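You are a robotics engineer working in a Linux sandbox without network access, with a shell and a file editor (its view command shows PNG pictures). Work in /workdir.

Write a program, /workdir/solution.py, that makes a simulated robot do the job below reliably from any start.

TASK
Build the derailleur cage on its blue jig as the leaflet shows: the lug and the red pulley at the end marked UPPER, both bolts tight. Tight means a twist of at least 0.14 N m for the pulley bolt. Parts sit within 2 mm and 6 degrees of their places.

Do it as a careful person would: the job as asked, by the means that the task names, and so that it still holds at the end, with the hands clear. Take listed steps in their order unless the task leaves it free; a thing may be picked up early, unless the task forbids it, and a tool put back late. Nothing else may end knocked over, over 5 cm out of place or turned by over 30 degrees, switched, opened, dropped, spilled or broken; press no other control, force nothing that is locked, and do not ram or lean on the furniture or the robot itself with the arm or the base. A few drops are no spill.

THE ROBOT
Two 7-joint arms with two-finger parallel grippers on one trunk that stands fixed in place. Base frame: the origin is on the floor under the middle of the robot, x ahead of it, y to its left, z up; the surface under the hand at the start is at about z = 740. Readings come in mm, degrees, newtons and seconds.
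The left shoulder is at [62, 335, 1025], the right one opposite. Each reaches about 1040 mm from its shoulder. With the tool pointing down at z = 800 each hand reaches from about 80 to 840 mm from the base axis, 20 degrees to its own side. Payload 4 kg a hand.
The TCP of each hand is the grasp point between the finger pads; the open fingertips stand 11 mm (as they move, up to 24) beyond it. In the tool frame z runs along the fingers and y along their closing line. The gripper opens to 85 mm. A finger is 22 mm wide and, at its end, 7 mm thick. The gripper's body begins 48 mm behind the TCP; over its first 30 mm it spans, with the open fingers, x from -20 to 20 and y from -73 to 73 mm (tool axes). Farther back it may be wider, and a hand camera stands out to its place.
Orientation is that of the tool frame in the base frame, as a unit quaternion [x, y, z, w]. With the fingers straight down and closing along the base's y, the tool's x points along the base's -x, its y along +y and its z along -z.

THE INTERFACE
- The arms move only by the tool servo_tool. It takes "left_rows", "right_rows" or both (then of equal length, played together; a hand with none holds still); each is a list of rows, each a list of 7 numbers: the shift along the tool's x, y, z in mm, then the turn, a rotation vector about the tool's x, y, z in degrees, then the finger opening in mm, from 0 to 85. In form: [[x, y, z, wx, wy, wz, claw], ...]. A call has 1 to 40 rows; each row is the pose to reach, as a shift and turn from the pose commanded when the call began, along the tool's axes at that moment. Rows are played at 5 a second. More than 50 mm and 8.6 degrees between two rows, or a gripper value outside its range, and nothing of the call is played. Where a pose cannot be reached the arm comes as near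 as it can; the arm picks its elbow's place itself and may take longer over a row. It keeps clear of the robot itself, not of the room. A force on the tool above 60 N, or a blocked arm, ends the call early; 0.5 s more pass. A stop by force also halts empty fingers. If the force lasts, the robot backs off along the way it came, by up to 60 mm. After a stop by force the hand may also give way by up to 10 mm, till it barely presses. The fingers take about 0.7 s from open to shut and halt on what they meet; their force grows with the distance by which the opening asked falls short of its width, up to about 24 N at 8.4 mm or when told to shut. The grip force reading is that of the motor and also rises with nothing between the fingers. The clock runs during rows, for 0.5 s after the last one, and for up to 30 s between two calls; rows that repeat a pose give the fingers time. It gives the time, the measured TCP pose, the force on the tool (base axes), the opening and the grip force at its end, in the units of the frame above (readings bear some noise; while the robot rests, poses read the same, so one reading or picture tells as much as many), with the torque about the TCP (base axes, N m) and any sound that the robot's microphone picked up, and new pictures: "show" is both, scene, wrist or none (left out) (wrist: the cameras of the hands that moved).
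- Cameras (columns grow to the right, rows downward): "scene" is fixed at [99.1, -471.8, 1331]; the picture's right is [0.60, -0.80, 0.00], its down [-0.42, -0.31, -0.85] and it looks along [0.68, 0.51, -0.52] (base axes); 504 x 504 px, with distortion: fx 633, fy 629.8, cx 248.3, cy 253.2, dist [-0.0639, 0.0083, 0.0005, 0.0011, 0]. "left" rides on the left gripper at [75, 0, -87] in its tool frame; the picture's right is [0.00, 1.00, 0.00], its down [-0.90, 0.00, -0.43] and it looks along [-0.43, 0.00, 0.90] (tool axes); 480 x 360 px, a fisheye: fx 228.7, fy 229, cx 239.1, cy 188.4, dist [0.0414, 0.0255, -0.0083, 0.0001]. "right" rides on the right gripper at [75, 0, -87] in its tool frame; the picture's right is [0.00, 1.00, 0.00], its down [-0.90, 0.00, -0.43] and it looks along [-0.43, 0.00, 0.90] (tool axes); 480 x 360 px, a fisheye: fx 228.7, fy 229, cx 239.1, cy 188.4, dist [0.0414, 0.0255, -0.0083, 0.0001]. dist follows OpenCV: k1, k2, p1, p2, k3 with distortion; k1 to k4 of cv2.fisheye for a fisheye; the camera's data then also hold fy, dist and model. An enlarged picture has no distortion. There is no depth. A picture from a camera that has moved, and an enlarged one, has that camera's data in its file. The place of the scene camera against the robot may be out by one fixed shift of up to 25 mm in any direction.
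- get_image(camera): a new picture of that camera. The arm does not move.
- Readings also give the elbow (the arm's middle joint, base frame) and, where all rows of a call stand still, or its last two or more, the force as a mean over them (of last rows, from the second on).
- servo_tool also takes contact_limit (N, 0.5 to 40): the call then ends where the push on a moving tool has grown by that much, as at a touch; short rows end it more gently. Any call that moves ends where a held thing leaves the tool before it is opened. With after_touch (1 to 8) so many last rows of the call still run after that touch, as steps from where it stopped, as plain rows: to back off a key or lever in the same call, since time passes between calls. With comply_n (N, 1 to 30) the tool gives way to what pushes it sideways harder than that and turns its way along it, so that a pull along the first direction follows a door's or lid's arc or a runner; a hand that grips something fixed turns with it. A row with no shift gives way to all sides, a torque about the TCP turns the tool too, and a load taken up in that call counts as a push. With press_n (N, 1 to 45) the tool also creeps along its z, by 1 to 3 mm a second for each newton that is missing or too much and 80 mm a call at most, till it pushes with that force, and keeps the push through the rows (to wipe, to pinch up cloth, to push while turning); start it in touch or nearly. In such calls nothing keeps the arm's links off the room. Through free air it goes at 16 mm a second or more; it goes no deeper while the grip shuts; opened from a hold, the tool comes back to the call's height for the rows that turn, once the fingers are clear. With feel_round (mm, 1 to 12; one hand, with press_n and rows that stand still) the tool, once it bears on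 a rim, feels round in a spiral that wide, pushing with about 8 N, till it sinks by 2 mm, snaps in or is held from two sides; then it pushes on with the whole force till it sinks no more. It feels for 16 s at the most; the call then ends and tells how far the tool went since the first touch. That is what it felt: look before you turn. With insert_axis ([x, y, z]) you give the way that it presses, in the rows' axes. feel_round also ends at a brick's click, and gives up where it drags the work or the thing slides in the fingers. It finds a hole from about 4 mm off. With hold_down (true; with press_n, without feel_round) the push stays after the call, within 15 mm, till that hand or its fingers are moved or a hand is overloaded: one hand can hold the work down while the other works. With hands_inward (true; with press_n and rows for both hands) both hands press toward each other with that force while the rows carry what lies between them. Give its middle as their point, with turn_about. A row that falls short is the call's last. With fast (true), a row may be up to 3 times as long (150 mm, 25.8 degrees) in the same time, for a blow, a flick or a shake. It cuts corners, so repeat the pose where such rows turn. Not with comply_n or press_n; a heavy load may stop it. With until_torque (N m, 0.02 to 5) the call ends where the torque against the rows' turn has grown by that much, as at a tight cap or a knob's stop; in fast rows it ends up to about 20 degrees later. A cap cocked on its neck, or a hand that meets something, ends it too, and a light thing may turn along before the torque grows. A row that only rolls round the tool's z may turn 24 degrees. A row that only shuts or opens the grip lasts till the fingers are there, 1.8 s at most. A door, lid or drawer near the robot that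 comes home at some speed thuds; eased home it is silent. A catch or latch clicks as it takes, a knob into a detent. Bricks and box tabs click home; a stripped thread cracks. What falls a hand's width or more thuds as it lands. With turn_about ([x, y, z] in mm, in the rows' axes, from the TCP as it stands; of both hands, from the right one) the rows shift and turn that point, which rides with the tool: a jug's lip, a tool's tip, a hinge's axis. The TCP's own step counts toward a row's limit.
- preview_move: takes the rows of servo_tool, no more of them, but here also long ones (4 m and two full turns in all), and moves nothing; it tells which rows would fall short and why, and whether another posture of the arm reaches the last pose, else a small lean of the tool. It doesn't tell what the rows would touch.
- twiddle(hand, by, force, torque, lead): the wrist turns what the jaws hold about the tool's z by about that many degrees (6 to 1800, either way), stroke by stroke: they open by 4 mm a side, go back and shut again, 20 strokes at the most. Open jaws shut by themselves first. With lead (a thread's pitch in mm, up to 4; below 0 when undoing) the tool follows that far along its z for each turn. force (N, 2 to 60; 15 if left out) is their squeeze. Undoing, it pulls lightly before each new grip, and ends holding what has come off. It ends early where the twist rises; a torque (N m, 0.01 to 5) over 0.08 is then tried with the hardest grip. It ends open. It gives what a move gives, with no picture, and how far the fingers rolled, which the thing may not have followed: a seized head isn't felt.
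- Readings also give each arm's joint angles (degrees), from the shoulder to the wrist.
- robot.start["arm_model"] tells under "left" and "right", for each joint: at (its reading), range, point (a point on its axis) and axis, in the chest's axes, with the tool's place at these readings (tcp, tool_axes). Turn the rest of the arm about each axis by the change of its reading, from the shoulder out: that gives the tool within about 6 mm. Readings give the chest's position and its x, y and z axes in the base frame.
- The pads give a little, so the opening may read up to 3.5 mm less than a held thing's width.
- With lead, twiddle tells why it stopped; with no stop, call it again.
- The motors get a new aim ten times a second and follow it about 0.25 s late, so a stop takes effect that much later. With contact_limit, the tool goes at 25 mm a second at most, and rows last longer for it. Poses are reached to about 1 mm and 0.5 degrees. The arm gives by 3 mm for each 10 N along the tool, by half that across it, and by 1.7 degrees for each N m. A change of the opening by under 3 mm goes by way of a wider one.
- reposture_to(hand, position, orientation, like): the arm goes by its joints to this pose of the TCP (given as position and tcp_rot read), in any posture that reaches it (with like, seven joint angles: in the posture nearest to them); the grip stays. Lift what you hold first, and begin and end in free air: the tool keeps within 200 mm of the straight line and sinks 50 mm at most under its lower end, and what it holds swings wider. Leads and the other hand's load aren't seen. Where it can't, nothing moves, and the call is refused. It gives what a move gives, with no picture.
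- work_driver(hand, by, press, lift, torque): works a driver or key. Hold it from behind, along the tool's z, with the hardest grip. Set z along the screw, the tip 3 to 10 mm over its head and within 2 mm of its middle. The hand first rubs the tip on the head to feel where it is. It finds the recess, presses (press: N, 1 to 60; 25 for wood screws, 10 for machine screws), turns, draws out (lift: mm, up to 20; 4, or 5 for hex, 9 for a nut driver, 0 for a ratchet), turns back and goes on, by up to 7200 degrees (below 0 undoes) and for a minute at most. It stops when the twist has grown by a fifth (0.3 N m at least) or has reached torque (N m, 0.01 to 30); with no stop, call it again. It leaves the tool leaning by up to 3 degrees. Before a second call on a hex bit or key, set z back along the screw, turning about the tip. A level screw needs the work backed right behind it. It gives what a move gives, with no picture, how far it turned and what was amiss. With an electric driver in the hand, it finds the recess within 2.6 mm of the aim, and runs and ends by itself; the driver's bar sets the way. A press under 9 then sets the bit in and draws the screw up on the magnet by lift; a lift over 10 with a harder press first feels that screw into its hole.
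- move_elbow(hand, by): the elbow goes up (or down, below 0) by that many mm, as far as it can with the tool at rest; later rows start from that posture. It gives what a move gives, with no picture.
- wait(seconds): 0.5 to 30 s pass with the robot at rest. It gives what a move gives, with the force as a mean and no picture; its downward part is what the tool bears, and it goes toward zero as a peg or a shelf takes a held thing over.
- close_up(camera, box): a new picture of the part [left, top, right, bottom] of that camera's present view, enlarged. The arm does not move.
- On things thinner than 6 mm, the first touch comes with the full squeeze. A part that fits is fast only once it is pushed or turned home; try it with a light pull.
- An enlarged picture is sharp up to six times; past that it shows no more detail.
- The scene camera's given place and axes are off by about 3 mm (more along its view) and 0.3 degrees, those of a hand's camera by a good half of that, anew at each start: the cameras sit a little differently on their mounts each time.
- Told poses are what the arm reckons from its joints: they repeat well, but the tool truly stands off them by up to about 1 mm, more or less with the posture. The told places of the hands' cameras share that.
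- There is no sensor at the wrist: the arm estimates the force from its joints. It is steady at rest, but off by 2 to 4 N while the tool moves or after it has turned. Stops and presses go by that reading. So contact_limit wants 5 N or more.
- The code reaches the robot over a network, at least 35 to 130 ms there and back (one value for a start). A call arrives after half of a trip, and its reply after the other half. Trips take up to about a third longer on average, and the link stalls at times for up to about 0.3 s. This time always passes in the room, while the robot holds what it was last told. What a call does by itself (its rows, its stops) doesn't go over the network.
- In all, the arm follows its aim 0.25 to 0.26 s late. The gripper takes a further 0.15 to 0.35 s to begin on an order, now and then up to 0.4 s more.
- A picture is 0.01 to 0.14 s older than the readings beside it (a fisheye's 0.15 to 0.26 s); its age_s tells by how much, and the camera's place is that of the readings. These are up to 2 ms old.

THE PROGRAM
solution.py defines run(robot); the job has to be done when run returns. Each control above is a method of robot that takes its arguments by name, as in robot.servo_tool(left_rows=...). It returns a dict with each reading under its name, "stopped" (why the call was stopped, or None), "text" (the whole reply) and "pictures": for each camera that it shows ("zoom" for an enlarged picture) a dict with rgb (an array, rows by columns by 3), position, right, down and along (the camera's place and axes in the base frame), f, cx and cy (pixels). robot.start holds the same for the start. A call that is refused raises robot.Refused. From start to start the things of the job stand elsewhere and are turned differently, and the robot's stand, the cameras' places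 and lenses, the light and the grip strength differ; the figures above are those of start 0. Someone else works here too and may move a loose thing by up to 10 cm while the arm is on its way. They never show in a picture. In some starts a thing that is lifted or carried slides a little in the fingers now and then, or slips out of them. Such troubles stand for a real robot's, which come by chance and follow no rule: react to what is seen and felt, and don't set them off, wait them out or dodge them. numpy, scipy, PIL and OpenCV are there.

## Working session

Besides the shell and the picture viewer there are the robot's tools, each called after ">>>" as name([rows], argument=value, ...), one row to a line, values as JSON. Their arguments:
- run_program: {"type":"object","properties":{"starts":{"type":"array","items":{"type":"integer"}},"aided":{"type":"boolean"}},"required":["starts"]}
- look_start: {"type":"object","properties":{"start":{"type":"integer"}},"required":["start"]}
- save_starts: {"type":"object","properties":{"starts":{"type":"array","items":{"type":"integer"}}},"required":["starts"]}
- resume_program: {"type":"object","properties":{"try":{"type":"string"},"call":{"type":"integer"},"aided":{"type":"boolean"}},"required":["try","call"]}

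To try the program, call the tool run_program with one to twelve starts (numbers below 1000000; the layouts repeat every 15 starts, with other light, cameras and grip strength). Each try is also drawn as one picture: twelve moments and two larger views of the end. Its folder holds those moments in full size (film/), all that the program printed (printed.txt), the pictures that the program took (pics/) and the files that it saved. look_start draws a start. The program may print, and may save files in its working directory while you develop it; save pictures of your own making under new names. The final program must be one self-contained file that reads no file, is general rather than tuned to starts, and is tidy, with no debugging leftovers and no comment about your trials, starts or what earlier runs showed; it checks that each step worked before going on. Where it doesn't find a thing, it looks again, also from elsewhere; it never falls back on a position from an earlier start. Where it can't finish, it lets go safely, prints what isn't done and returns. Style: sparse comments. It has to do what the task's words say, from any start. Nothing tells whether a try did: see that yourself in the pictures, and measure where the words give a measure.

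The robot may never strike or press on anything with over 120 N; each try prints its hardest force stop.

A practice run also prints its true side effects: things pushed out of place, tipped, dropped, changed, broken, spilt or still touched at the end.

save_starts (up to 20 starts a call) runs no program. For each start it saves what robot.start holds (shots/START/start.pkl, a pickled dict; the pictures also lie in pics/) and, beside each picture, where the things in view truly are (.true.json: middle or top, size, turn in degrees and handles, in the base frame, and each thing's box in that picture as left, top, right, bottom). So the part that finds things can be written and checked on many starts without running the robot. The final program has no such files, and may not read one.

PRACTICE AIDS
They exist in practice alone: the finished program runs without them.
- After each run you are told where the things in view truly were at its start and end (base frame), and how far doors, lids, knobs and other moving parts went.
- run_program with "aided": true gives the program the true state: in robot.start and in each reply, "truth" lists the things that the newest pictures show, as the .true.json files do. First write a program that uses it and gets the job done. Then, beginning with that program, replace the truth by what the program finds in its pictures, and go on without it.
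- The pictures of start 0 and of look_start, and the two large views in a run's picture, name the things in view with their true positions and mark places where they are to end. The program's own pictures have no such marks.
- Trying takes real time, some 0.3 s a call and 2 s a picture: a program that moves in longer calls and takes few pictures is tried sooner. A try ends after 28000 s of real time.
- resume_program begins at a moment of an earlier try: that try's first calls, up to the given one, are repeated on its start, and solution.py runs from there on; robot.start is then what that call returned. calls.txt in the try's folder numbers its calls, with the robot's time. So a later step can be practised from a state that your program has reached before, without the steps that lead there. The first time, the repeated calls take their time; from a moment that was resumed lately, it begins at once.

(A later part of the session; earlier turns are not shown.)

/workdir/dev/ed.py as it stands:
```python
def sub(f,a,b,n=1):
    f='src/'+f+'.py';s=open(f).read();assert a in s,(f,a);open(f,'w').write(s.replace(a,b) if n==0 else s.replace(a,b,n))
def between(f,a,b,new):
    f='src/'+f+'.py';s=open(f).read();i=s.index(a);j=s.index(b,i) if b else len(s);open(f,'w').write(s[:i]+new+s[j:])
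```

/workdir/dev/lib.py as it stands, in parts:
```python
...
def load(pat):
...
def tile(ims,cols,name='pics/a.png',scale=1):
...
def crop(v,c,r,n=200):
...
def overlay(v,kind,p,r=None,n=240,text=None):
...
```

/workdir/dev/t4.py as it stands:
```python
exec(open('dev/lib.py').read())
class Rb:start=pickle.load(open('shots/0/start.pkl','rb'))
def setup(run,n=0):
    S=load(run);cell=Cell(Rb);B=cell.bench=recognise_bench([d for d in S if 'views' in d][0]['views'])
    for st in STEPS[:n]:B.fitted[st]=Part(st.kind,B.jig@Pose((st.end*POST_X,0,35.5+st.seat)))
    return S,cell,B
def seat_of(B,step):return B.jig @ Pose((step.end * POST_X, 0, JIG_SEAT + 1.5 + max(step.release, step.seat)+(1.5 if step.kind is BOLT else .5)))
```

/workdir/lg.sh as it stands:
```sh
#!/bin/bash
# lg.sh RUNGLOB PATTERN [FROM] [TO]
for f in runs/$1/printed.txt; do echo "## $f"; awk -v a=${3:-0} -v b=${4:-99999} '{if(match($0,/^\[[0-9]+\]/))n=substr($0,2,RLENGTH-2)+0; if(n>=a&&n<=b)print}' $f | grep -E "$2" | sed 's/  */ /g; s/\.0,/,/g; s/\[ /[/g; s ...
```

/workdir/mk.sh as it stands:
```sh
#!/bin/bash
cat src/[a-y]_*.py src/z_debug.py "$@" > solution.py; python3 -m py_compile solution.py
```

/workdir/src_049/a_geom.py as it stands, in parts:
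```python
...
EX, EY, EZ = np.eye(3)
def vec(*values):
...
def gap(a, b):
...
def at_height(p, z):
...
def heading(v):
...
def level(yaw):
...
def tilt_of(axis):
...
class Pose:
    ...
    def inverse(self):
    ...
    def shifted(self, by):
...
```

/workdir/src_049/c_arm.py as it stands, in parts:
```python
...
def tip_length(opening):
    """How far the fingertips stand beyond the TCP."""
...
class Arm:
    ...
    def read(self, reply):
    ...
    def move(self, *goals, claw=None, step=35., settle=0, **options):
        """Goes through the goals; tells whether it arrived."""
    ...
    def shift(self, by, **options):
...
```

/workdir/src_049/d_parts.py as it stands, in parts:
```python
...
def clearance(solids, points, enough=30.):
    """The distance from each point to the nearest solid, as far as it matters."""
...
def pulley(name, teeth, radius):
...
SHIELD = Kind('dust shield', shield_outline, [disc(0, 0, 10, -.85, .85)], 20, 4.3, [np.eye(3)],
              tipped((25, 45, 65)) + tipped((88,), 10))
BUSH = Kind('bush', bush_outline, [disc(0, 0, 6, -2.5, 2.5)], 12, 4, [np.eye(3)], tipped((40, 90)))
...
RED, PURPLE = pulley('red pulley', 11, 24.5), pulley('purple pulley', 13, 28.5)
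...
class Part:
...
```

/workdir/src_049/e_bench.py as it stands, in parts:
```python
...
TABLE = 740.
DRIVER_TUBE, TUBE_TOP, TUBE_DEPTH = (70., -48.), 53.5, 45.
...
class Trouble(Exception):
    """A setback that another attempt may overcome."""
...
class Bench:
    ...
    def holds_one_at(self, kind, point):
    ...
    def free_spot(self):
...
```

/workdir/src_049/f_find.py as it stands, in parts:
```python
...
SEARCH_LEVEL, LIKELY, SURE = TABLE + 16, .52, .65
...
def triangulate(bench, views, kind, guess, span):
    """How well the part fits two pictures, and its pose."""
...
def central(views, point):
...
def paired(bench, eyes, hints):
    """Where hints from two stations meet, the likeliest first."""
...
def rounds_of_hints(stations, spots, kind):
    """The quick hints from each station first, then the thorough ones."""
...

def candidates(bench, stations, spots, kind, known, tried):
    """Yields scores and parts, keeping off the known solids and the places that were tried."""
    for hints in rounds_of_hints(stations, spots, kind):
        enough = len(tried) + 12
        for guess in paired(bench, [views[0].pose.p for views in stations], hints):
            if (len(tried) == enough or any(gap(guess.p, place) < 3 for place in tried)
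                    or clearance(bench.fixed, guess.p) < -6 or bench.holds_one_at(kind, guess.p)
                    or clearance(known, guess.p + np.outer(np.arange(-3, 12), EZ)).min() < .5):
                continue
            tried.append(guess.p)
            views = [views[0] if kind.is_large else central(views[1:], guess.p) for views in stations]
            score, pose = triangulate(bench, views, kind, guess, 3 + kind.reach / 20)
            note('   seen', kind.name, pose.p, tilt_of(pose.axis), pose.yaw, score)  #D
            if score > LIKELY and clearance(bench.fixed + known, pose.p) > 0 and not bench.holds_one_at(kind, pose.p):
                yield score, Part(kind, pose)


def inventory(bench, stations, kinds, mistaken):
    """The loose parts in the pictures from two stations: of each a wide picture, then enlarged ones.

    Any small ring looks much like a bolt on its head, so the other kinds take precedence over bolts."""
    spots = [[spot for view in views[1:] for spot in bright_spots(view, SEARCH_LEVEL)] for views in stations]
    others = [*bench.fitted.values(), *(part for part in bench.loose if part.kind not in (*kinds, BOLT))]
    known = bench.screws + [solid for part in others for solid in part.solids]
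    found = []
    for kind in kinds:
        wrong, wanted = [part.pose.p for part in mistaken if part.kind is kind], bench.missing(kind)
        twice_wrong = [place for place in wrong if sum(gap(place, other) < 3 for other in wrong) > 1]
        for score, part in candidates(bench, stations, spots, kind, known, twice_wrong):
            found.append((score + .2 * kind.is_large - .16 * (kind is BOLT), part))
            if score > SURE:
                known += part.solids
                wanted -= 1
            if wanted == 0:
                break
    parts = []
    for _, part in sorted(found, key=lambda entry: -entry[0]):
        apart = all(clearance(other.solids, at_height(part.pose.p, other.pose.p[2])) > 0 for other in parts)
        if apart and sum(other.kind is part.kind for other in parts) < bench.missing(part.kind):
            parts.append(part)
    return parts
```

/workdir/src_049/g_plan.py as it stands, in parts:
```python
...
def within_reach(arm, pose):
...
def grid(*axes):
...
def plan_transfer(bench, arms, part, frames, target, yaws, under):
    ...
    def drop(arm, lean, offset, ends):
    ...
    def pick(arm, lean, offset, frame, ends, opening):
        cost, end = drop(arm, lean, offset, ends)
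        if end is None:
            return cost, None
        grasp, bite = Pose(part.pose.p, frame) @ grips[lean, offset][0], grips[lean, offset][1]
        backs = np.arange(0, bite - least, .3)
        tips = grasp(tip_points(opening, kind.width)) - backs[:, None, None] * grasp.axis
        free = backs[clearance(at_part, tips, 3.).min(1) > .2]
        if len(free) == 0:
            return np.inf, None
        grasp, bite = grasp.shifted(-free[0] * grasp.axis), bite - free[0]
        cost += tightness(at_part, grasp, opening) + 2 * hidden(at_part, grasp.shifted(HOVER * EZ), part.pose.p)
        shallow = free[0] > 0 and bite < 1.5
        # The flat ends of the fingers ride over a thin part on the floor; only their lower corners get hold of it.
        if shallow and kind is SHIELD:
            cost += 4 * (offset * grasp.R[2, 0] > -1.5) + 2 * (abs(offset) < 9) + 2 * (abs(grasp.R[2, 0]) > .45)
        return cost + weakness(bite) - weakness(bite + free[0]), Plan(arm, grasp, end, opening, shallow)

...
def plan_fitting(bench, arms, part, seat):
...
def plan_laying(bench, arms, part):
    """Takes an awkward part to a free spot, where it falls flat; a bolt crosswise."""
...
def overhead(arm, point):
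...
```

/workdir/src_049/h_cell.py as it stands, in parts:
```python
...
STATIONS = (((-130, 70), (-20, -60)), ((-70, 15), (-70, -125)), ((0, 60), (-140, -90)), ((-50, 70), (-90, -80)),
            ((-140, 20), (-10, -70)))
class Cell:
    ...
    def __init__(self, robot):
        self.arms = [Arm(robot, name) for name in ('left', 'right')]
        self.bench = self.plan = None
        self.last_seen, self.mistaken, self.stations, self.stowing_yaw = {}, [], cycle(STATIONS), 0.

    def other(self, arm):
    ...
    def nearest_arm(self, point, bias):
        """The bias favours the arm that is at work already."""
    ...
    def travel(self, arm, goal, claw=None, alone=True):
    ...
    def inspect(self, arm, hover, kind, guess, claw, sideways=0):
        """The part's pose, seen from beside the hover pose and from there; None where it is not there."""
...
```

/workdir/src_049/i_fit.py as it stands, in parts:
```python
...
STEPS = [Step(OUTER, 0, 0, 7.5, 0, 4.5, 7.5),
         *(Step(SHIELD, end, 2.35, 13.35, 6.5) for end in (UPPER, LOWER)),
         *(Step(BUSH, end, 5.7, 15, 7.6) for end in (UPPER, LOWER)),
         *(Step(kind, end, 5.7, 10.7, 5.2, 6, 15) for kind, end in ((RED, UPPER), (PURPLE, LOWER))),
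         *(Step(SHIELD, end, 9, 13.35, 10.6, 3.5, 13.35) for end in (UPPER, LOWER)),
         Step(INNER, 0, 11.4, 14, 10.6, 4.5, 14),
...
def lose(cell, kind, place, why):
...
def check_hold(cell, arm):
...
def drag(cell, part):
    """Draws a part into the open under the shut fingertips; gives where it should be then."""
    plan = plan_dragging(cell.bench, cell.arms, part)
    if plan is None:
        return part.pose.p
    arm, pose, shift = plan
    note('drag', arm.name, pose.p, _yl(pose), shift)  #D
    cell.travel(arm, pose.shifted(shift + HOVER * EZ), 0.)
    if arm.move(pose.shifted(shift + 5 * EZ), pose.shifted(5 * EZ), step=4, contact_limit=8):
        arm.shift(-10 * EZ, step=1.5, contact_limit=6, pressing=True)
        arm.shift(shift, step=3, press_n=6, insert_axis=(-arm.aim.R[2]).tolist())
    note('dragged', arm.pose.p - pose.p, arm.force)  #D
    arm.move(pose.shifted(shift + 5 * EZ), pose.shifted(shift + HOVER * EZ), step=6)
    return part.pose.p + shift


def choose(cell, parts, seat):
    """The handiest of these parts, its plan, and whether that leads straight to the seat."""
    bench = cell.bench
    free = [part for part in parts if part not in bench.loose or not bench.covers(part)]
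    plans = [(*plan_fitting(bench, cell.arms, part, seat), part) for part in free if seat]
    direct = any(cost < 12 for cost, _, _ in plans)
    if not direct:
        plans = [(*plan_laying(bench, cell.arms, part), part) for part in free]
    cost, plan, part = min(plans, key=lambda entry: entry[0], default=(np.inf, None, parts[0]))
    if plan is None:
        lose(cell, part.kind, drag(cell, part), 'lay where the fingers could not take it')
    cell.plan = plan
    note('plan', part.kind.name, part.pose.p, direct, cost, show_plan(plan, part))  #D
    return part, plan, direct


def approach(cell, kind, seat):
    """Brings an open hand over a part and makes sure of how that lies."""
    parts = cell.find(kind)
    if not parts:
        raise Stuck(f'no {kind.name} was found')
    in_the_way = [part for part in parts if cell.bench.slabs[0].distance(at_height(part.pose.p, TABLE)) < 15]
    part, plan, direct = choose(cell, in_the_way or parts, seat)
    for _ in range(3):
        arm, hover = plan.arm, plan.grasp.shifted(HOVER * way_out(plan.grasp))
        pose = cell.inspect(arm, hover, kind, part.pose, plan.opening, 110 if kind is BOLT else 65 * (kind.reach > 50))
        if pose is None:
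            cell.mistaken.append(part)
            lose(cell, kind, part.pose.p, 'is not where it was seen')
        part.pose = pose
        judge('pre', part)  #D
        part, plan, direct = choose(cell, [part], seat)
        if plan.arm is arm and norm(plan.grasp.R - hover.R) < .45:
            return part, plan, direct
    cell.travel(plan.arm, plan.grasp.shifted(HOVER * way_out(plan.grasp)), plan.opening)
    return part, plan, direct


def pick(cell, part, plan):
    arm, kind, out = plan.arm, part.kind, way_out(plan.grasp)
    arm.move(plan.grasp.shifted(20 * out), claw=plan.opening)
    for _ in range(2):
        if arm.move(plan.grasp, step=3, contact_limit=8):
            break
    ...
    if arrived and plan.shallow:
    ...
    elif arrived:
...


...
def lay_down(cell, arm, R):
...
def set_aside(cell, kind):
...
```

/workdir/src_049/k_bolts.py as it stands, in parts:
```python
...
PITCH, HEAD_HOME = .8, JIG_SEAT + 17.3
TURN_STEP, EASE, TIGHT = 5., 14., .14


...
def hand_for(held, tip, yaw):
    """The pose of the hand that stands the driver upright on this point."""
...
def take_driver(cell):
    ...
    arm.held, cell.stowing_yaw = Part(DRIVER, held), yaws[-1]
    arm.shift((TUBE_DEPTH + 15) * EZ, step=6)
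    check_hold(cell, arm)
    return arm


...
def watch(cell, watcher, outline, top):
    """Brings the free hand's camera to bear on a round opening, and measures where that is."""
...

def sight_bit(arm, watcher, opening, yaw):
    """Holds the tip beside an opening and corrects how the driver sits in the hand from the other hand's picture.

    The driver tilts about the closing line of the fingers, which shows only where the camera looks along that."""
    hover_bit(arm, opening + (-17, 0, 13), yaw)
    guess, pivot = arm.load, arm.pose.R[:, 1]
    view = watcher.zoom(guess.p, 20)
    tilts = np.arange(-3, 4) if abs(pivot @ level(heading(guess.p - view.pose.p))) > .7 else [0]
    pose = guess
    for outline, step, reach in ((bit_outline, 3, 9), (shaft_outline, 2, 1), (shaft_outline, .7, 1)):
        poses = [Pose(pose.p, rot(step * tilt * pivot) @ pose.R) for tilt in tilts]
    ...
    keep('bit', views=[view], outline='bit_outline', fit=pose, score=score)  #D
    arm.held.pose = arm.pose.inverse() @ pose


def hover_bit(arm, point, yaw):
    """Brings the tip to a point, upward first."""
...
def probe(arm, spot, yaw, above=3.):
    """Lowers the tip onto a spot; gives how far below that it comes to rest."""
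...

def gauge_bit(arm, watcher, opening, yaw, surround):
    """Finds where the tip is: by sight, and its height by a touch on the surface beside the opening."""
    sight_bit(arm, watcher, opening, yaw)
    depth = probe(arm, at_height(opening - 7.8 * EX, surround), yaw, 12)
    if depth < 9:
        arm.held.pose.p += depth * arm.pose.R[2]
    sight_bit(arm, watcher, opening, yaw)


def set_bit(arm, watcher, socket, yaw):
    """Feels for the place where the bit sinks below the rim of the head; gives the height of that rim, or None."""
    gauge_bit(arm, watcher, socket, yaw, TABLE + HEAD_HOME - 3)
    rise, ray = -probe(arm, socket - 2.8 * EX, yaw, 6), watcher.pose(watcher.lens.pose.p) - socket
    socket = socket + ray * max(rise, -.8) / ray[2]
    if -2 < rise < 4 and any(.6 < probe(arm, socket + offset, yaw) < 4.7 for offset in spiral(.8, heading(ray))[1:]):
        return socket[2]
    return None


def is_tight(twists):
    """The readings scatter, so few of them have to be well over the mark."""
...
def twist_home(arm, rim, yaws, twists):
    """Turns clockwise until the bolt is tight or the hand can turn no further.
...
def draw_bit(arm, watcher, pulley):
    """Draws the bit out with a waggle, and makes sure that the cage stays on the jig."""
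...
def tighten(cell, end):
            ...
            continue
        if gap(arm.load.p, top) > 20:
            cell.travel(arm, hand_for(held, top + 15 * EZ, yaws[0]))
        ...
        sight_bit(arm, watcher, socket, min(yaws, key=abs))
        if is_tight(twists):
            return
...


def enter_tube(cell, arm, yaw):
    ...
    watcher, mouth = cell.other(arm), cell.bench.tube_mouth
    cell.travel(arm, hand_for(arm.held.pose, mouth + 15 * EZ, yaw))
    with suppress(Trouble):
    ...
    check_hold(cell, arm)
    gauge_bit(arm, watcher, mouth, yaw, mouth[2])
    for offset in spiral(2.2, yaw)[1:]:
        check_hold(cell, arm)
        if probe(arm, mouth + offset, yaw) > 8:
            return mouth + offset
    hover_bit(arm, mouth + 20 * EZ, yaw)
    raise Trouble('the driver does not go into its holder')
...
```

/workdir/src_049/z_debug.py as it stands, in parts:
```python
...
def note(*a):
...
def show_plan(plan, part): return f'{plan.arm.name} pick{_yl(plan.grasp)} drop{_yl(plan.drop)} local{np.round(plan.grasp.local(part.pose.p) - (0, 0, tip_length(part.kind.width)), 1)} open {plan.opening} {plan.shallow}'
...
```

```bash
cd /workdir; cat dev/t18.py dev/t19.py; cat > dev/t25.py <<'EOF'
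exec(open('dev/lib.py').read())
ims=[]
for d in load('049_start78'):
    if d['n'] in (1242,1264) and 'fit' in d: ims.append(overlay(d['views'][0],globals()[d['outline']],d['fit'],r=20,n=260,text=str(d['n'])))
for d in load('049_start86'):
    if d['tag']=='survey':
        print(d['n'],d['centre'].round())
        if 280<d['n']<310:
            for vs in d['stations']:
                c=vec(660,-105,755);ims.append(crop(central(vs[1:],c),c,50,260).rgb)
tile(ims,6)
EOF
python3 dev/t25.py | tr '\n' ' '
```

```text
exec(open('dev/t4.py').read())
run,n0=sys.argv[1],int(sys.argv[2]);c=vec(*map(float,sys.argv[3:6]));r=float(sys.argv[6])
S=[d for d in load(run) if d['tag']=='survey' and d['n']>=n0]
ims=[]
for d in S[:int(os.environ.get('K',8))]:
    for st in d['stations']:
        v=central(st[1:] or st,c)
        if v.inside(v.project(c)):
            w=crop(v,c,r,200);im=w.rgb.copy();cv2.putText(im,str(d['n']),(3,13),0,.45,(255,255,0),1);ims.append(im)
tile(ims,min(len(ims),6))
exec(open('dev/t4.py').read())
import time
V=int(os.environ.get('V',0))
if not V:
    def note(*a):pass
for a in sys.argv[1:]:
    run,nfit,ns=a.split(':');S,cell,B=setup(run,int(nfit))
    for d in S:
        if d['tag']=='survey' and str(d['n']) in ns.split(','):
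            t=time.time();ks=[KN[k] for k in (os.environ['KS'].split(',') if 'KS' in os.environ else d['kinds'])]
            P=inventory(B,d['stations'],ks,[])
            print(run,d['n'],round(time.time()-t),'s',[(p.kind.name[:4],*np.round(p.pose.p).astype(int).tolist(),round(tilt_of(p.pose.axis))) for p in P])
15 [647. 215. 750.] 38 [ 678. -139.  750.] 165 [603. -72. 750.] 240 [670. -42. 750.] 283 [690. -76. 750.] 305 [690. -76. 750.] 327 [689.  31. 750.] 349 [529.  29. 750.] 371 [ 708. -139.  750.] 393 [ 518. -125.  750.] 415 [ 648. -284.  750.] 438 [630. 215. 750.] 461 [690. -76. 750.] 483 [689.  31. 750.] 505 [529.  29. 750.] 527 [ 708. -139.  750.] 549 [ 518. -125.  750.] 571 [ 648. -284.  750.] 594 [630. 215. 750.] 
```

View /workdir/pics/a.png

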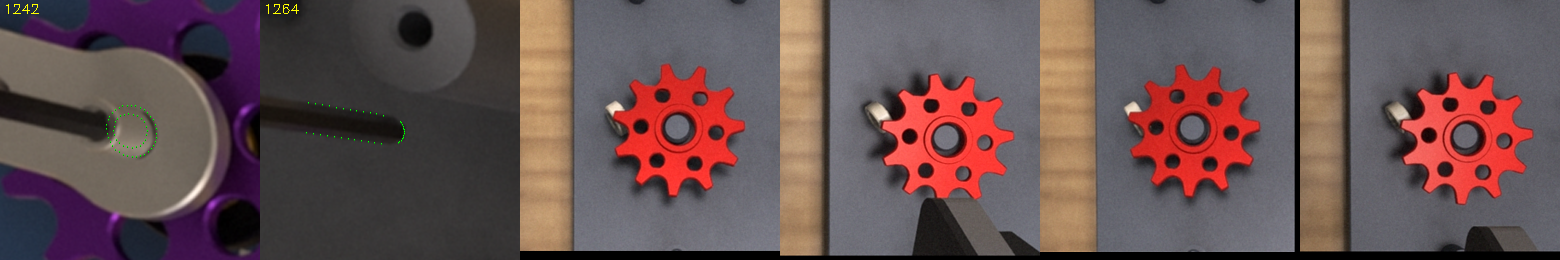

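```bash
cd /workdir; cat > /tmp/e.py <<'EOF'
exec(open('dev/ed.py').read())
# driver
sub('k_bolts', "TURN_STEP, EASE, TIGHT = 5., 14., .14", "TURN_STEP, EASE, TIGHT = 5., 14., .14\nWAITING, SIGHTING = vec(-17, 0, 24), vec(-17, 0, 13)")
sub('k_bolts', "def sight_bit(arm, watcher, opening, yaw):", "def sight_bit(arm, watcher, opening, yaw, height_known=True):")
sub('k_bolts', "The driver tilts about the closing line of the fingers, which shows only where the camera looks along that.", "The driver tilts and slides across the fingers' closing line, which shows only where the camera looks along that.")
sub('k_bolts', "opening + (-17, 0, 13)", "opening + SIGHTING")
sub('k_bolts', "    tilts = np.arange(-3, 4) if abs(pivot @ level(heading(guess.p - view.pose.p))) > .7 else [0]\n    pose = guess\n",
 "    side_on = abs(pivot @ level(heading(guess.p - view.pose.p))) > .65\n    pose, tilts = guess, np.arange(-3, 4) if side_on else [0]\n")
sub('k_bolts', "(bit_outline, 3, 9)", "(bit_outline, 3, 11)")
sub('k_bolts', "    arm.held.pose = arm.pose.inverse() @ pose\n", '''    if side_on and not height_known:
        ray, sideways = pose.p - view.pose.p, pivot @ (pose.p - guess.p)
        pose.p -= ray * (sideways - np.clip(sideways, -1.5, 1.5)) / (pivot @ ray)
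    arm.held.pose = arm.pose.inverse() @ pose
''')
between('k_bolts', "def gauge_bit", "    rise, ray = -probe", '''def gauge_bit(arm, watcher, opening, yaw, surround):
    """Finds the height of the tip by a touch on the surface beside an opening."""
    sight_bit(arm, watcher, opening, yaw, height_known=False)
    for offset in ((-7.8, 0, 0), (-6, 8, 0), (-6, -8, 0)):
        depth = probe(arm, at_height(opening + offset, surround), yaw, 12)
        if depth < 12.5:
            arm.held.pose.p += depth * arm.pose.R[2]
            return
    hover_bit(arm, opening + WAITING, yaw)
    raise Trouble('the tip of the driver touches nothing')


def set_bit(arm, watcher, socket, yaw):
    """Feels for the place where the bit sinks below the rim of the head; gives the height of that rim, or None."""
    sight_bit(arm, watcher, socket, yaw)
''')
between('k_bolts', "        if gap(arm.load.p, top) > 20:", "        if is_tight(twists):", '''        side_on = min(yaws, key=abs)
        cell.travel(arm, hand_for(held, top + WAITING, side_on), alone=gap(arm.load.p, top) > 40)
        socket = watch(cell, watcher, head_face, top)
        pulley.pose.p[:2] = socket[:2]
        gauge_bit(arm, watcher, socket, side_on, TABLE + HEAD_HOME - 3)
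        check_hold(cell, arm)
        rim = set_bit(arm, watcher, socket, yaws[0])
        if rim:
            twist_home(arm, rim, yaws, twists)
            draw_bit(arm, watcher, pulley)
        sight_bit(arm, watcher, socket, side_on)
''')
sub('k_bolts', "cell.travel(arm, hand_for(arm.held.pose, mouth + 15 * EZ, yaw))", "cell.travel(arm, hand_for(arm.held.pose, mouth + WAITING, yaw))")
sub('k_bolts', "    gauge_bit(arm, watcher, mouth, yaw, mouth[2])\n", "    gauge_bit(arm, watcher, mouth, yaw, mouth[2])\n    sight_bit(arm, watcher, mouth, yaw)\n")
sub('k_bolts', "hover_bit(arm, mouth + 20 * EZ, yaw)", "hover_bit(arm, mouth + WAITING, yaw)")
sub('k_bolts', "    arm.shift((TUBE_DEPTH + 15) * EZ, step=6)\n", "    arm.move(*(within_reach(arm, arm.aim.shifted((TUBE_DEPTH + rise) * EZ)) for rise in (15, 24)), step=6)\n")

# finding
between('f_find', "def candidates", "def inventory", '''def rounds_of_guesses(bench, stations, spots, kind, known):
    """Rough poses and the score that they need: first those in the open, last those on or under a known solid."""
    def in_the_open(guess):
        return clearance(known, guess.p + np.outer(np.arange(-3, 12), EZ)).min() > .5

    def off_centre(guess):
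        return not in_the_open(guess) and all(gap(guess.p, solid.pose.p) > 7 for solid in known if solid.radius)

    rounds = []
    for hints in rounds_of_hints(stations, spots, kind):
        rounds.append(paired(bench, [views[0].pose.p for views in stations], hints))
        yield filter(in_the_open, rounds[-1]), LIKELY
    for guesses in rounds if kind in (SHIELD, BUSH) else ():
        yield filter(off_centre, guesses), LIKELY + .04


def candidates(bench, stations, spots, kind, known, tried):
    """Yields scores and parts, keeping out of the known solids and off the places that were tried."""
    for guesses, least in rounds_of_guesses(bench, stations, spots, kind, known):
        enough = len(tried) + 12
        for guess in guesses:
            if (len(tried) == enough or any(gap(guess.p, place) < 3 for place in tried)
                    or clearance(bench.fixed, guess.p) < -6 or bench.holds_one_at(kind, guess.p)):
                continue
            tried.append(guess.p)
            views = [views[0] if kind.is_large else central(views[1:], guess.p) for views in stations]
            score, pose = triangulate(bench, views, kind, guess, 3 + kind.reach / 20)
            note('   seen', kind.name, pose.p, tilt_of(pose.axis), pose.yaw, score)  #D
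            room = min(clearance(bench.fixed, pose.p), clearance(known, pose.p) + 1.2 * (kind is SHIELD))
            if score > least and room > 0 and not bench.holds_one_at(kind, pose.p):
                yield score, Part(kind, pose)


''')
# fitting
between('i_fit', "    if plan is None:\n        lose(", "    cell.plan = plan", '''    if plan is None:
        lose(cell, part.kind, make_room(cell, part), 'lay where the fingers could not take it')
''')
sub('i_fit', "def choose(", '''def uncover(cell, kind, place, radius):
    """Sets aside the large loose part that is nearest to where a small one lies; tells whether there was one."""
    rooms = {part.kind: clearance(part.solids, place, radius) for part in cell.bench.loose if part.kind.is_large}
    if kind.is_large or min(rooms.values(), default=radius) >= radius:
        return False
    set_aside(cell, min(rooms, key=rooms.get))
    return True


def make_room(cell, part):
    """Makes sure of a hemmed-in part, and moves its neighbour or the part itself; gives where it should be then."""
    arm, place = cell.nearest_arm(part.pose.p, 40), part.pose.p
    if not cell.inspect(arm, overhead(arm, at_height(place, TABLE + 45)), part.kind, part.pose, 40, 65):
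        cell.mistaken.append(part)
        if sum(gap(place, other.pose.p) < 3 for other in cell.mistaken) < 3:
            return place
    return place if uncover(cell, part.kind, place, 16.) else drag(cell, part)


def choose(''')
sub('i_fit', '''    if not parts:
        raise Stuck''', '''    if not parts and uncover(cell, kind, cell.last_seen.get(kind, cell.bench.parts_tray.p), 90.):
        raise Trouble(f'no {kind.name} was in sight')
    if not parts:
        raise Stuck''')
sub('g_plan', "        shallow = free[0] > 0 and bite < 1.5\n", '''        between = np.maximum(grasp(grid((-11, 11), 0, tip_length(kind.width))), (-np.inf, -np.inf, part.pose.p[2] + 2))
        cost += 3 * (clearance(at_part, between).min() < 0)
        shallow = free[0] > 0 and bite < 1.5
''')
EOF
python3 /tmp/e.py; ./mk.sh dev/none.py; cat dev/t4.py; W=120 ./lg.sh 049_start82 'found|Setback' 0 300; python3 - <<'EOF'
import os
os.chdir('/workdir')
exec(open('dev/lib.py').read())
print([(d['n'],d['centre'][:2].round().tolist()) for d in load('049_start82') if d['tag']=='survey'][:22])
EOF
```

```text
exec(open('dev/lib.py').read())
class Rb:start=pickle.load(open('shots/0/start.pkl','rb'))
def setup(run,n=0):
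    S=load(run);cell=Cell(Rb);B=cell.bench=recognise_bench([d for d in S if 'views' in d][0]['views'])
    for st in STEPS[:n]:B.fitted[st]=Part(st.kind,B.jig@Pose((st.end*POST_X,0,35.5+st.seat)))
    return S,cell,B
def seat_of(B,step):return B.jig @ Pose((step.end * POST_X, 0, JIG_SEAT + 1.5 + max(step.release, step.seat)+(1.5 if step.kind is BOLT else .5)))
## runs/049_start82/printed.txt
[15] found inner plate [693.44 215.96 761.5 ] 0
[15] found outer plate [598.71 210.72 761.5 ] 0
[38] found red pulley [658.37 -114.42 762.5 ] 0
[38] found purple pulley [658.65 -192.8 762.5 ] 0
[38] found dust shield [575.84 -136.07 760.85] 0
[38] found bush [610.16 -194.88 762.5 ] 0
[38] found dust shield [575.82 -97.49 760.85] 0
[38] found dust shield [576.21 -174.02 760.85] 0
[38] found dust shield [576.22 -212.57 760.85] 0
[38] found bush [710.92 -110.67 750.5 ] 0
[38] found bolt [677.87 -59.63 752. ] 0
[38] found bolt [805.98 -115.32 752. ] 0
Setback: the dust shield is no longer in the fingers.
[286] found dust shield [575.61 -136.48 760.85] 0
[(15, [649.0, 217.0]), (38, [678.0, -139.0]), (242, [634.0, 76.0]), (264, [634.0, 76.0]), (286, [688.0, 31.0]), (332, [638.0, 76.0]), (354, [638.0, 76.0]), (376, [688.0, 31.0]), (398, [528.0, 30.0]), (443, [569.0, -29.0]), (465, [569.0, -29.0]), (487, [688.0, 31.0]), (509, [528.0, 30.0]), (531, [708.0, -139.0]), (553, [518.0, -125.0]), (575, [648.0, -284.0]), (598, [628.0, 215.0]), (620, [569.0, -29.0]), (642, [688.0, 31.0]), (666, [528.0, 30.0]), (689, [708.0, -139.0]), (711, [518.0, -125.0])]
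```

```bash
cd /workdir; sed -i 's/for other in cell.mistaken) < 3:/for other in cell.mistaken) < 2:/' src/i_fit.py; (V=1 python3 dev/t19.py 049_start82:7:242,264 049_start82:8:332,398 | grep -v " 0\.[0-3][0-9]*$" | cut -c1-130 > /tmp/o1 &
cat > dev/t26.py <<'EOF'
exec(open('dev/t4.py').read())
S,cell,B=setup('049_start86',4)
B.loose=[Part(RED,Pose((657.5,-115,762.5))),Part(PURPLE,Pose((658,-193,762.5))),Part(SHIELD,Pose((576,-98,760.85))),Part(SHIELD,Pose((576,-136,760.85)))]
for d in S:
    if d['tag']=='survey' and d['n'] in (283,305,371):
        P=inventory(B,d['stations'],[BUSH],[])
        print(d['n'],[(p.kind.name[:4],*np.round(p.pose.p).astype(int).tolist(),round(tilt_of(p.pose.axis))) for p in P])
for k in (0,1):
    c,pl=plan_laying(B,cell.arms,B.loose[k]);print(c,pl and show_plan(pl,B.loose[k]))
    p=Part(B.loose[k].kind,Pose(B.free_spot()+2.5*EZ))
    c,pl=plan_fitting(B,cell.arms,p,seat_of(B,STEPS[5+k]));print(c,pl and show_plan(pl,p))
EOF
python3 dev/t26.py | grep -v " 0\.[0-3][0-9]*$" | cut -c1-130 > /tmp/o2; wait); cat /tmp/o1 /tmp/o2
```

```text
[0]    seen dust shield [619.93  74.79 783.21] 0.0 0.0 0.79
049_start82 242 2 s [('dust', 620, 75, 783, 0)]
[0]    seen dust shield [620.07  74.6  783.46] 0.0 0.0 0.76
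049_start82 264 3 s [('dust', 620, 75, 783, 0)]
[0]    seen dust shield [619.87  73.92 783.63] 0.0 -0.0 0.8
049_start82 332 3 s [('dust', 620, 74, 784, 0)]
[0]    seen dust shield [612.28  77.81 749.19] 61.44 -0.74 0.49
[0]    seen dust shield [609.52  -9.41 749.24] 62.25 -3.72 0.57
[0]    seen dust shield [611.56 -20.84 749.19] 61.47 -2.21 0.53
[0]    seen dust shield [638.81  76.13 784.79] 0.0 -0.0 0.72
[0]    seen dust shield [620.08  73.88 783.4 ] 0.0 0.0 0.88
049_start82 398 4 s [('dust', 620, 74, 783, 0)]
[0]    seen bush [635.17  72.74 787.66] 0.0 0.01 0.51
283 []
[0]    seen bush [647.15 -66.01 752.85] 85.66 32.77 -0.05
[0]    seen bush [635.68  72.62 786.74] 0.0 -0.01 0.5
[0]    seen bush [ 576.85 -214.21  750.5 ] 0.0 -0.01 0.49
[0]    seen bush [636.09  79.82 772.86] 0.0 0.0 0.4
305 []
[0]    seen bush [639.6  -65.6  792.12] 45.31 93.34 -0.01
371 []
0.7884117541810322 right pick(25, 10) drop(45, 10) local[ 0.  -0.  -7.4] open 57.0 False
2.04212834533534 left pick(-41, 0) drop(-82, 0) local[ 0.  0. -2.] open 57.0 False
1.4883042908483475 right pick(-62, 15) drop(45, 15) local[ 0.  -0.  -6.6] open 65.0 False
1.997563923477394 right pick(35, 0) drop(56, 0) local[ 0.  0. -2.] open 65.0 False
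```

```bash
cd /workdir; cat > /tmp/e.py <<'EOF'
exec(open('dev/ed.py').read())
between('i_fit', "    rooms = {part.kind: clearance", "def make_room", '''    rooms = {part.kind: clearance(part.solids, place, radius) for part in cell.bench.loose
             if part.kind.is_large and part.kind not in cell.moved_aside}
    if kind.is_large or min(rooms.values(), default=radius) >= radius:
        return False
    set_aside(cell, min(rooms, key=rooms.get))
    return True


''')
sub('i_fit', '''    pick(cell, part, plan)
    lay_down(cell, plan.arm, plan.drop.R)
''', '''    pick(cell, part, plan)
    cell.moved_aside.add(kind)
    lay_down(cell, plan.arm, plan.drop.R)
''')
sub('h_cell', "        self.last_seen, self.mistaken, self.stations, self.stowing_yaw = {}, [], cycle(STATIONS), 0.\n",
 "        self.last_seen, self.mistaken, self.moved_aside = {}, [], set()\n        self.stations, self.stowing_yaw = cycle(STATIONS), 0.\n")
EOF
python3 /tmp/e.py; ./mk.sh dev/none.py;  W=140 ./lg.sh 049_start78 'found|plan|drag|gripped|inspect|Setback|lowered|gauged|in hand|measure' 108 770
```

```text
## runs/049_start78/printed.txt
[109] measure [687.6 83.1 788. ] [-2.78 -1.29 0. ] 0.0 [0.99] 1.0
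[111] in hand [-0.29 0.34 21.73] [-0.83 0.34 -0.15] 0.01 0.71
[113] lowered 0 [0.24 -0.41 12.74] (2.35 13.35 6.5) [0.4 -0.2 -1. ] 19.5
[116] in hand [-0.22 0.29 21.74] [0.07 -0.05 0.01] 0.05 0.72
[118] lowered 1 [-0.04 -0.18 6.84] (2.35 13.35 6.5) [-1.9 0.6 -0.8] 19.5
[124] inspect dust shield [0.75 -0.24 1.82] 0.0 0.65
[124] plan bush [660.73 -16.55 762.5 ] True 1.31 left pick(-30 10) drop(-14 10) local[-4. -0. -2.8] open 20 False
[128] inspect bush [0.24 0.95 0. ] 0.0 0.92
[128] plan bush [660.96 -15.6 762.5 ] True 0.66 left pick(-30 10) drop(-14 10) local[-4. 0. -2.8] open 20 False
[131] gripped 12.0 [-0.7 -0.3 0.3] [0.2 -0.32 -0.04] [-4.24 -0.26 21.39]
[134] measure [689.05 175.1 788. ] [-0.37 -1.29 0. ] -0.0 [0.99] 1.0
[136] in hand [-5.31 0.03 21.2 ] [-1.08 0.03 -0.19] 0.23 0.59
[138] lowered 0 [0.08 -0.07 8.3 ] (5.7 15 7.6) [-1.8 -1. 0.6] 12.0
[144] inspect bush [-3.18 -1.4 -3.45] 89.52 0.2
[148] inspect bush [-2.94 0.37 5.32] 87.44 0.26
Setback: the bush at UPPER did not reach its seat.
[152] inspect bush [-7.17 -0.49 -15.1 ] 87.64 0.25
[156] inspect bush [4.03 -2.6 6.62] 89.25 0.24
[160] inspect dust shield [-0.29 -0.2 1.53] 0.0 0.74
[164] inspect dust shield [-3.66 7.88 3.54] 44.81 0.02
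[168] inspect dust shield [0.06 -0.49 8.25] 0.0 0.24
Setback: the dust shield at UPPER has come off.
[168] plan dust shield [626.47 -75.24 760.85] True 1.26 left pick(-30 10) drop(-14 10) local[0. -0. -2.4] open 28 False
[172] inspect dust shield [-0.23 0.97 0. ] 0.0 0.71
[172] plan dust shield [626.23 -74.27 760.85] True 0.57 left pick(-30 10) drop(-14 10) local[-0. 0. -2.4] open 28 False
[175] gripped 19.5 [0.4 -2.4 0.1] [-0.13 0.16 -0.52] [0.36 0.05 21.33]
[178] measure [689.56 175.06 788. ] [0.14 -1.33 0. ] -0.0 [0.99] 1.0
[180] in hand [-0.44 -0.04 21.18] [-0.8 -0.04 -0.14] 0.18 0.73
[182] lowered 0 [0.82 -0.19 13.36] (2.35 13.35 6.5) [-0.8 -1.2 2. ] 19.5
[185] in hand [-0.12 0.17 21.24] [0.32 0.21 0.06] 0.11 0.7
[187] lowered 1 [0.28 -0.18 12.96] (2.35 13.35 6.5) [-1.2 -0.5 0.5] 19.5
[190] lowered 2 [1.68 -0.38 13.56] (2.35 13.35 6.5) [-0.8 1. 0.9] 19.5
[193] lowered 3 [-0.82 1.02 7.16] (2.35 13.35 6.5) [-3.1 0.2 2.6] 19.5
[199] inspect dust shield [-0.34 0.47 1.34] 0.0 0.65
[199] plan bush [660.65 -96.39 765.51] True 1.46 left pick(-45 10) drop(-14 10) local[-4. 0. -2.8] open 20 False
[203] inspect bush [0.17 0.8 -3.01] 0.0 0.91
[203] plan bush [660.82 -95.59 762.5 ] True 1.32 left pick(-30 15) drop(-14 15) local[-4. -0. -2.3] open 20 False
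[206] gripped 12.0 [2.1 -0.2 -0.8] [0.14 0.43 -0.01] [-4. 0.46 22.33]
[209] measure [689.77 175.34 788. ] [0.35 -1.05 0. ] -0.0 [0.99] 1.0
[211] in hand [-4.99 0. 22.06] [-0.99 0. -0.27] 0.28 0.5
[213] lowered 0 [-0.29 0.19 14.2 ] (5.7 15 7.6) [-1.7 1.4 -0.5] 12.0
[216] in hand [-5.05 0.12 22.04] [-0.06 0.12 -0.02] 0.33 0.58
[218] lowered 1 [-0.35 0.24 13.01] (5.7 15 7.6) [0.3 0.4 -1.7] 12.0
[221] lowered 2 [1.75 -0.46 15.11] (5.7 15 7.6) [0.6 -1.2 -0.4] 12.0
[224] lowered 3 [-0.9 0.64 8.11] (5.7 15 7.6) [-0.3 -0.8 1.5] 12.0
[230] inspect bush [-0.02 0.29 2.39] 0.0 0.73
[523] found bush [454.68 -29.69 746. ] 90
[523] plan bush [454.68 -29.69 746. ] False 2.26 left pick(-35 -30) drop(-90 25) local[4. 0. -2.6] open 20 False
[527] inspect bush [0.94 0.58 -0. ] 89.62 0.71
[527] plan bush [455.63 -29.12 746. ] False 1.59 left pick(-35 -30) drop(-90 25) local[4. 0. -2.6] open 20 False
[530] gripped 12.0 [-0.7 -0.3 0.6] [-0.4 -0.17 0.6 ] [4.49 -0.28 22.24]
[558] found bush [539.01 131.91 742.5 ] 0
[558] plan bush [539.01 131.91 742.5 ] True 1.78 left pick(-30 0) drop(-14 0) local[0. -0. -2.2] open 20 False
[562] inspect bush [0.94 0.56 0. ] 0.0 0.89
[562] plan bush [539.95 132.46 742.5 ] True 1.09 left pick(-30 0) drop(-14 0) local[0. 0. -2.2] open 20 False
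[565] gripped 12.0 [-0.6 -0.6 -0.3] [0.45 -0.16 0.4 ] [0.73 -0.13 22.9 ]
[568] measure [687.37 83.72 788. ] [-3.02 -0.67 0. ] -0.0 [0.99] 1.0
[570] in hand [-1.44 -0.05 22.89] [-2.17 -0.05 -0. ] 0.05 0.6
[572] lowered 0 [-0.79 0.04 7.71] (5.7 15 7.6) [0.1 -0.9 0.9] 12.0
[578] inspect bush [0.89 -0.34 2.73] 0.0 0.78
[578] plan red pulley [708.89 -16.54 762.5 ] True 1.28 left pick(-24 15) drop(50 15) local[-0. 0. -8.] open 57.0 False
[583] inspect red pulley [0.05 1.05 3.23] 0.0 0.72
[583] plan red pulley [708.94 -15.49 765.73] True 0.59 left pick(-24 15) drop(50 15) local[-0. 0. -8.] open 57.0 False
[586] gripped 48.8 [-0.5 0.4 0.1] [0.32 0.06 0.24] [-0.29 0.08 13.25]
[589] measure [689.08 174.53 788. ] [-0.34 -1.85 0. ] -0.0 [0.99] 1.0
[591] in hand [0.02 -0.08 13.31] [0.31 -0.08 0.06] 0.17 0.85
[593] gauged -2.84 [-0.8 -0.5 1.9]
[596] lowered 0 [1.12 -0.12 10.61] (5.7 10.7 5.2) [-1.7 0.6 5.5] 48.8
[599] in hand [-1.73 0. 15.64] [-1.02 0.08 -0.42] 2.33 0.62
[601] gauged -0.55 [0.4 -1.9 0.8]
[604] lowered 1 [0.7 0.07 10.3 ] (5.7 10.7 5.2) [0.4 0.3 0.7] 48.8
[607] lowered 2 [0.93 0.68 5.41] (5.7 10.7 5.2) [0. 0.5 0.5] 48.8
[613] inspect red pulley [0.98 0.36 1.63] 0.0 0.83
[613] plan purple pulley [709.06 -94.25 762.5 ] True 1.51 left pick(-62 20) drop(-41 20) local[0. -0. -7.7] open 65.0 False
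[617] inspect purple pulley [0.48 0.88 0. ] 0.0 0.72
[617] plan purple pulley [709.54 -93.37 762.5 ] True 1.07 left pick(-61 15) drop(-41 15) local[0. -0. -8.] open 65.0 False
[620] gripped 56.5 [-0.3 -0.8 1.2] [-0.57 -0.01 -0.41] [0.47 -0.19 10.99]
[623] measure [688.3 83.32 788. ] [-2.09 -1.07 0. ] 0.0 [0.93] 1.0
[625] in hand [-0.1 -0.11 10.67] [-0.57 -0.11 -0.31] 0.99 0.65
[627] gauged -0.7 [-0.2 0.6 -0.4]
[630] lowered 0 [1.32 -0.63 10.32] (5.7 10.7 5.2) [-1.3 0.2 4.1] 56.5
[633] in hand [-0.4 -0.12 11.17] [-0.12 -0. -0.18] 2.13 0.61
[635] gauged -0.18 [1.2 -1.3 1.7]
[638] lowered 1 [0.64 -0.12 10.04] (5.7 10.7 5.2) [-1.7 -0.4 5.6] 56.5
[641] lowered 2 [1.98 -1.5 10.42] (5.7 10.7 5.2) [-2.4 0.9 6.4] 56.5
[644] lowered 3 [-0.74 0.98 5.9 ] (5.7 10.7 5.2) [-0.3 0.8 1.2] 56.5
[650] inspect purple pulley [0.09 0.71 2.88] 0.0 0.76
[673] found dust shield [666.95 169.97 746.85] 0
[673] drag right [648.56 169.97 768.7 ] (0 55) [-12.5 21.65 0. ]
[678] dragged [-13.86 23.03 -1.3 ] [-2.4 -1.3 3.4]
Setback: the dust shield lay where the fingers could not take it.
[684] inspect dust shield [1.49 -0.4 4.54] 0.0 0.29
[688] inspect dust shield [1.47 -1.21 3.82] 0.0 0.34
[693] inspect purple pulley [-0.03 0.47 2.97] 0.0 0.83
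[697] inspect red pulley [1.44 1.13 2.94] 0.0 0.84
[720] found dust shield [640.85 188.99 740.85] 0
[720] plan dust shield [640.85 188.99 740.85] True 5.81 left pick(0 20) drop(-74 20) local[-9.2 0. -0. ] open 28 True
[724] inspect dust shield [-0.12 0.11 0. ] 0.0 0.58
[724] plan dust shield [640.73 189.1 740.85] True 5.12 left pick(0 20) drop(-74 20) local[-9.2 -0. -0. ] open 28 True
[726] gripped 28.5 [-1.7 0.8 4.8] [-0.22 0.1 2.37] [-9.88 -0.01 26.68]
Setback: the fingers missed the dust shield.
[732] inspect dust shield [-0.5 -0.87 0.43] 0.0 0.32
[736] inspect dust shield [-0.64 -0.71 0.96] 0.0 0.33
[741] inspect purple pulley [-0.08 0.39 2.88] 0.0 0.83
[745] inspect red pulley [1.31 1.05 2.4 ] 0.0 0.84
[745] plan dust shield [640.73 189.1 740.85] True 6.04 left pick(15 -10) drop(61 -10) local[9.2 -0. -0.1] open 28 True
[749] inspect dust shield [0.64 0.3 0. ] 0.0 0.69
[749] plan dust shield [641.37 189.4 740.85] True 5.74 left pick(15 -10) drop(61 -10) local[9.2 0. -0.1] open 28 True
[753] gripped 19.5 [0.5 -0.4 7.1] [1.21 -0.94 0.34] [8.66 -0.2 24.41]
[756] measure [689.32 174.89 788. ] [-0.09 -1.5 0. ] 0.0 [0.98] 1.0
[758] in hand [6.37 0.15 24.81] [-2.29 0.15 0.4 ] 0.03 0.75
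[760] gauged -0.41 [-0.3 0.3 0.2]
[763] lowered 0 [-0.13 -0.63 10.85] (9 13.35 10.6) [0.5 0.6 -0.5] 19.2
[769] inspect dust shield [0.52 0.44 2.57] 0.0 0.83
```

```bash
cd /workdir && cat mk.sh && wc -l src/*.py && cat sm.sh && ls
```

```text
#!/bin/bash
cat src/[a-y]_*.py src/z_debug.py "$@" > solution.py; python3 -m py_compile solution.py
   100 src/a_geom.py
   282 src/b_view.py
   176 src/c_arm.py
   258 src/d_parts.py
   155 src/e_bench.py
   184 src/f_find.py
   255 src/g_plan.py
   131 src/h_cell.py
   365 src/i_fit.py
   315 src/k_bolts.py
    69 src/l_main.py
    50 src/z_debug.py
  2340 total
#!/bin/bash
# summary of runs
for d in runs/$1; do f=$d/printed.txt; echo "## $d $(tail -n1 $d/calls.txt)"; awk '{if(match($0,/^\[[0-9]+\]/))n=substr($0,1,RLENGTH); if($0~/=====/)s=$4" "$5" "$6" "$7" "$8; if($0~/Setback|Giving|Not done|is built|Traceback|Error|is tight|crack|thud|sound|heard|left the|leaves|out of reach|blocked/)print n, $0}' $f | sed 's/  */ /g' | cut -c1-${W:-130} | uniq -f1 -c | sed 's/^ *1 //; s/^ *//' | head -${H:-14}; done
__pycache__
dev
lg.sh
mk.sh
mont.py
pics
pl.sh
runs
shots
sm.sh
solution.py
src
src_039
src_044
src_045
src_049
start0
```

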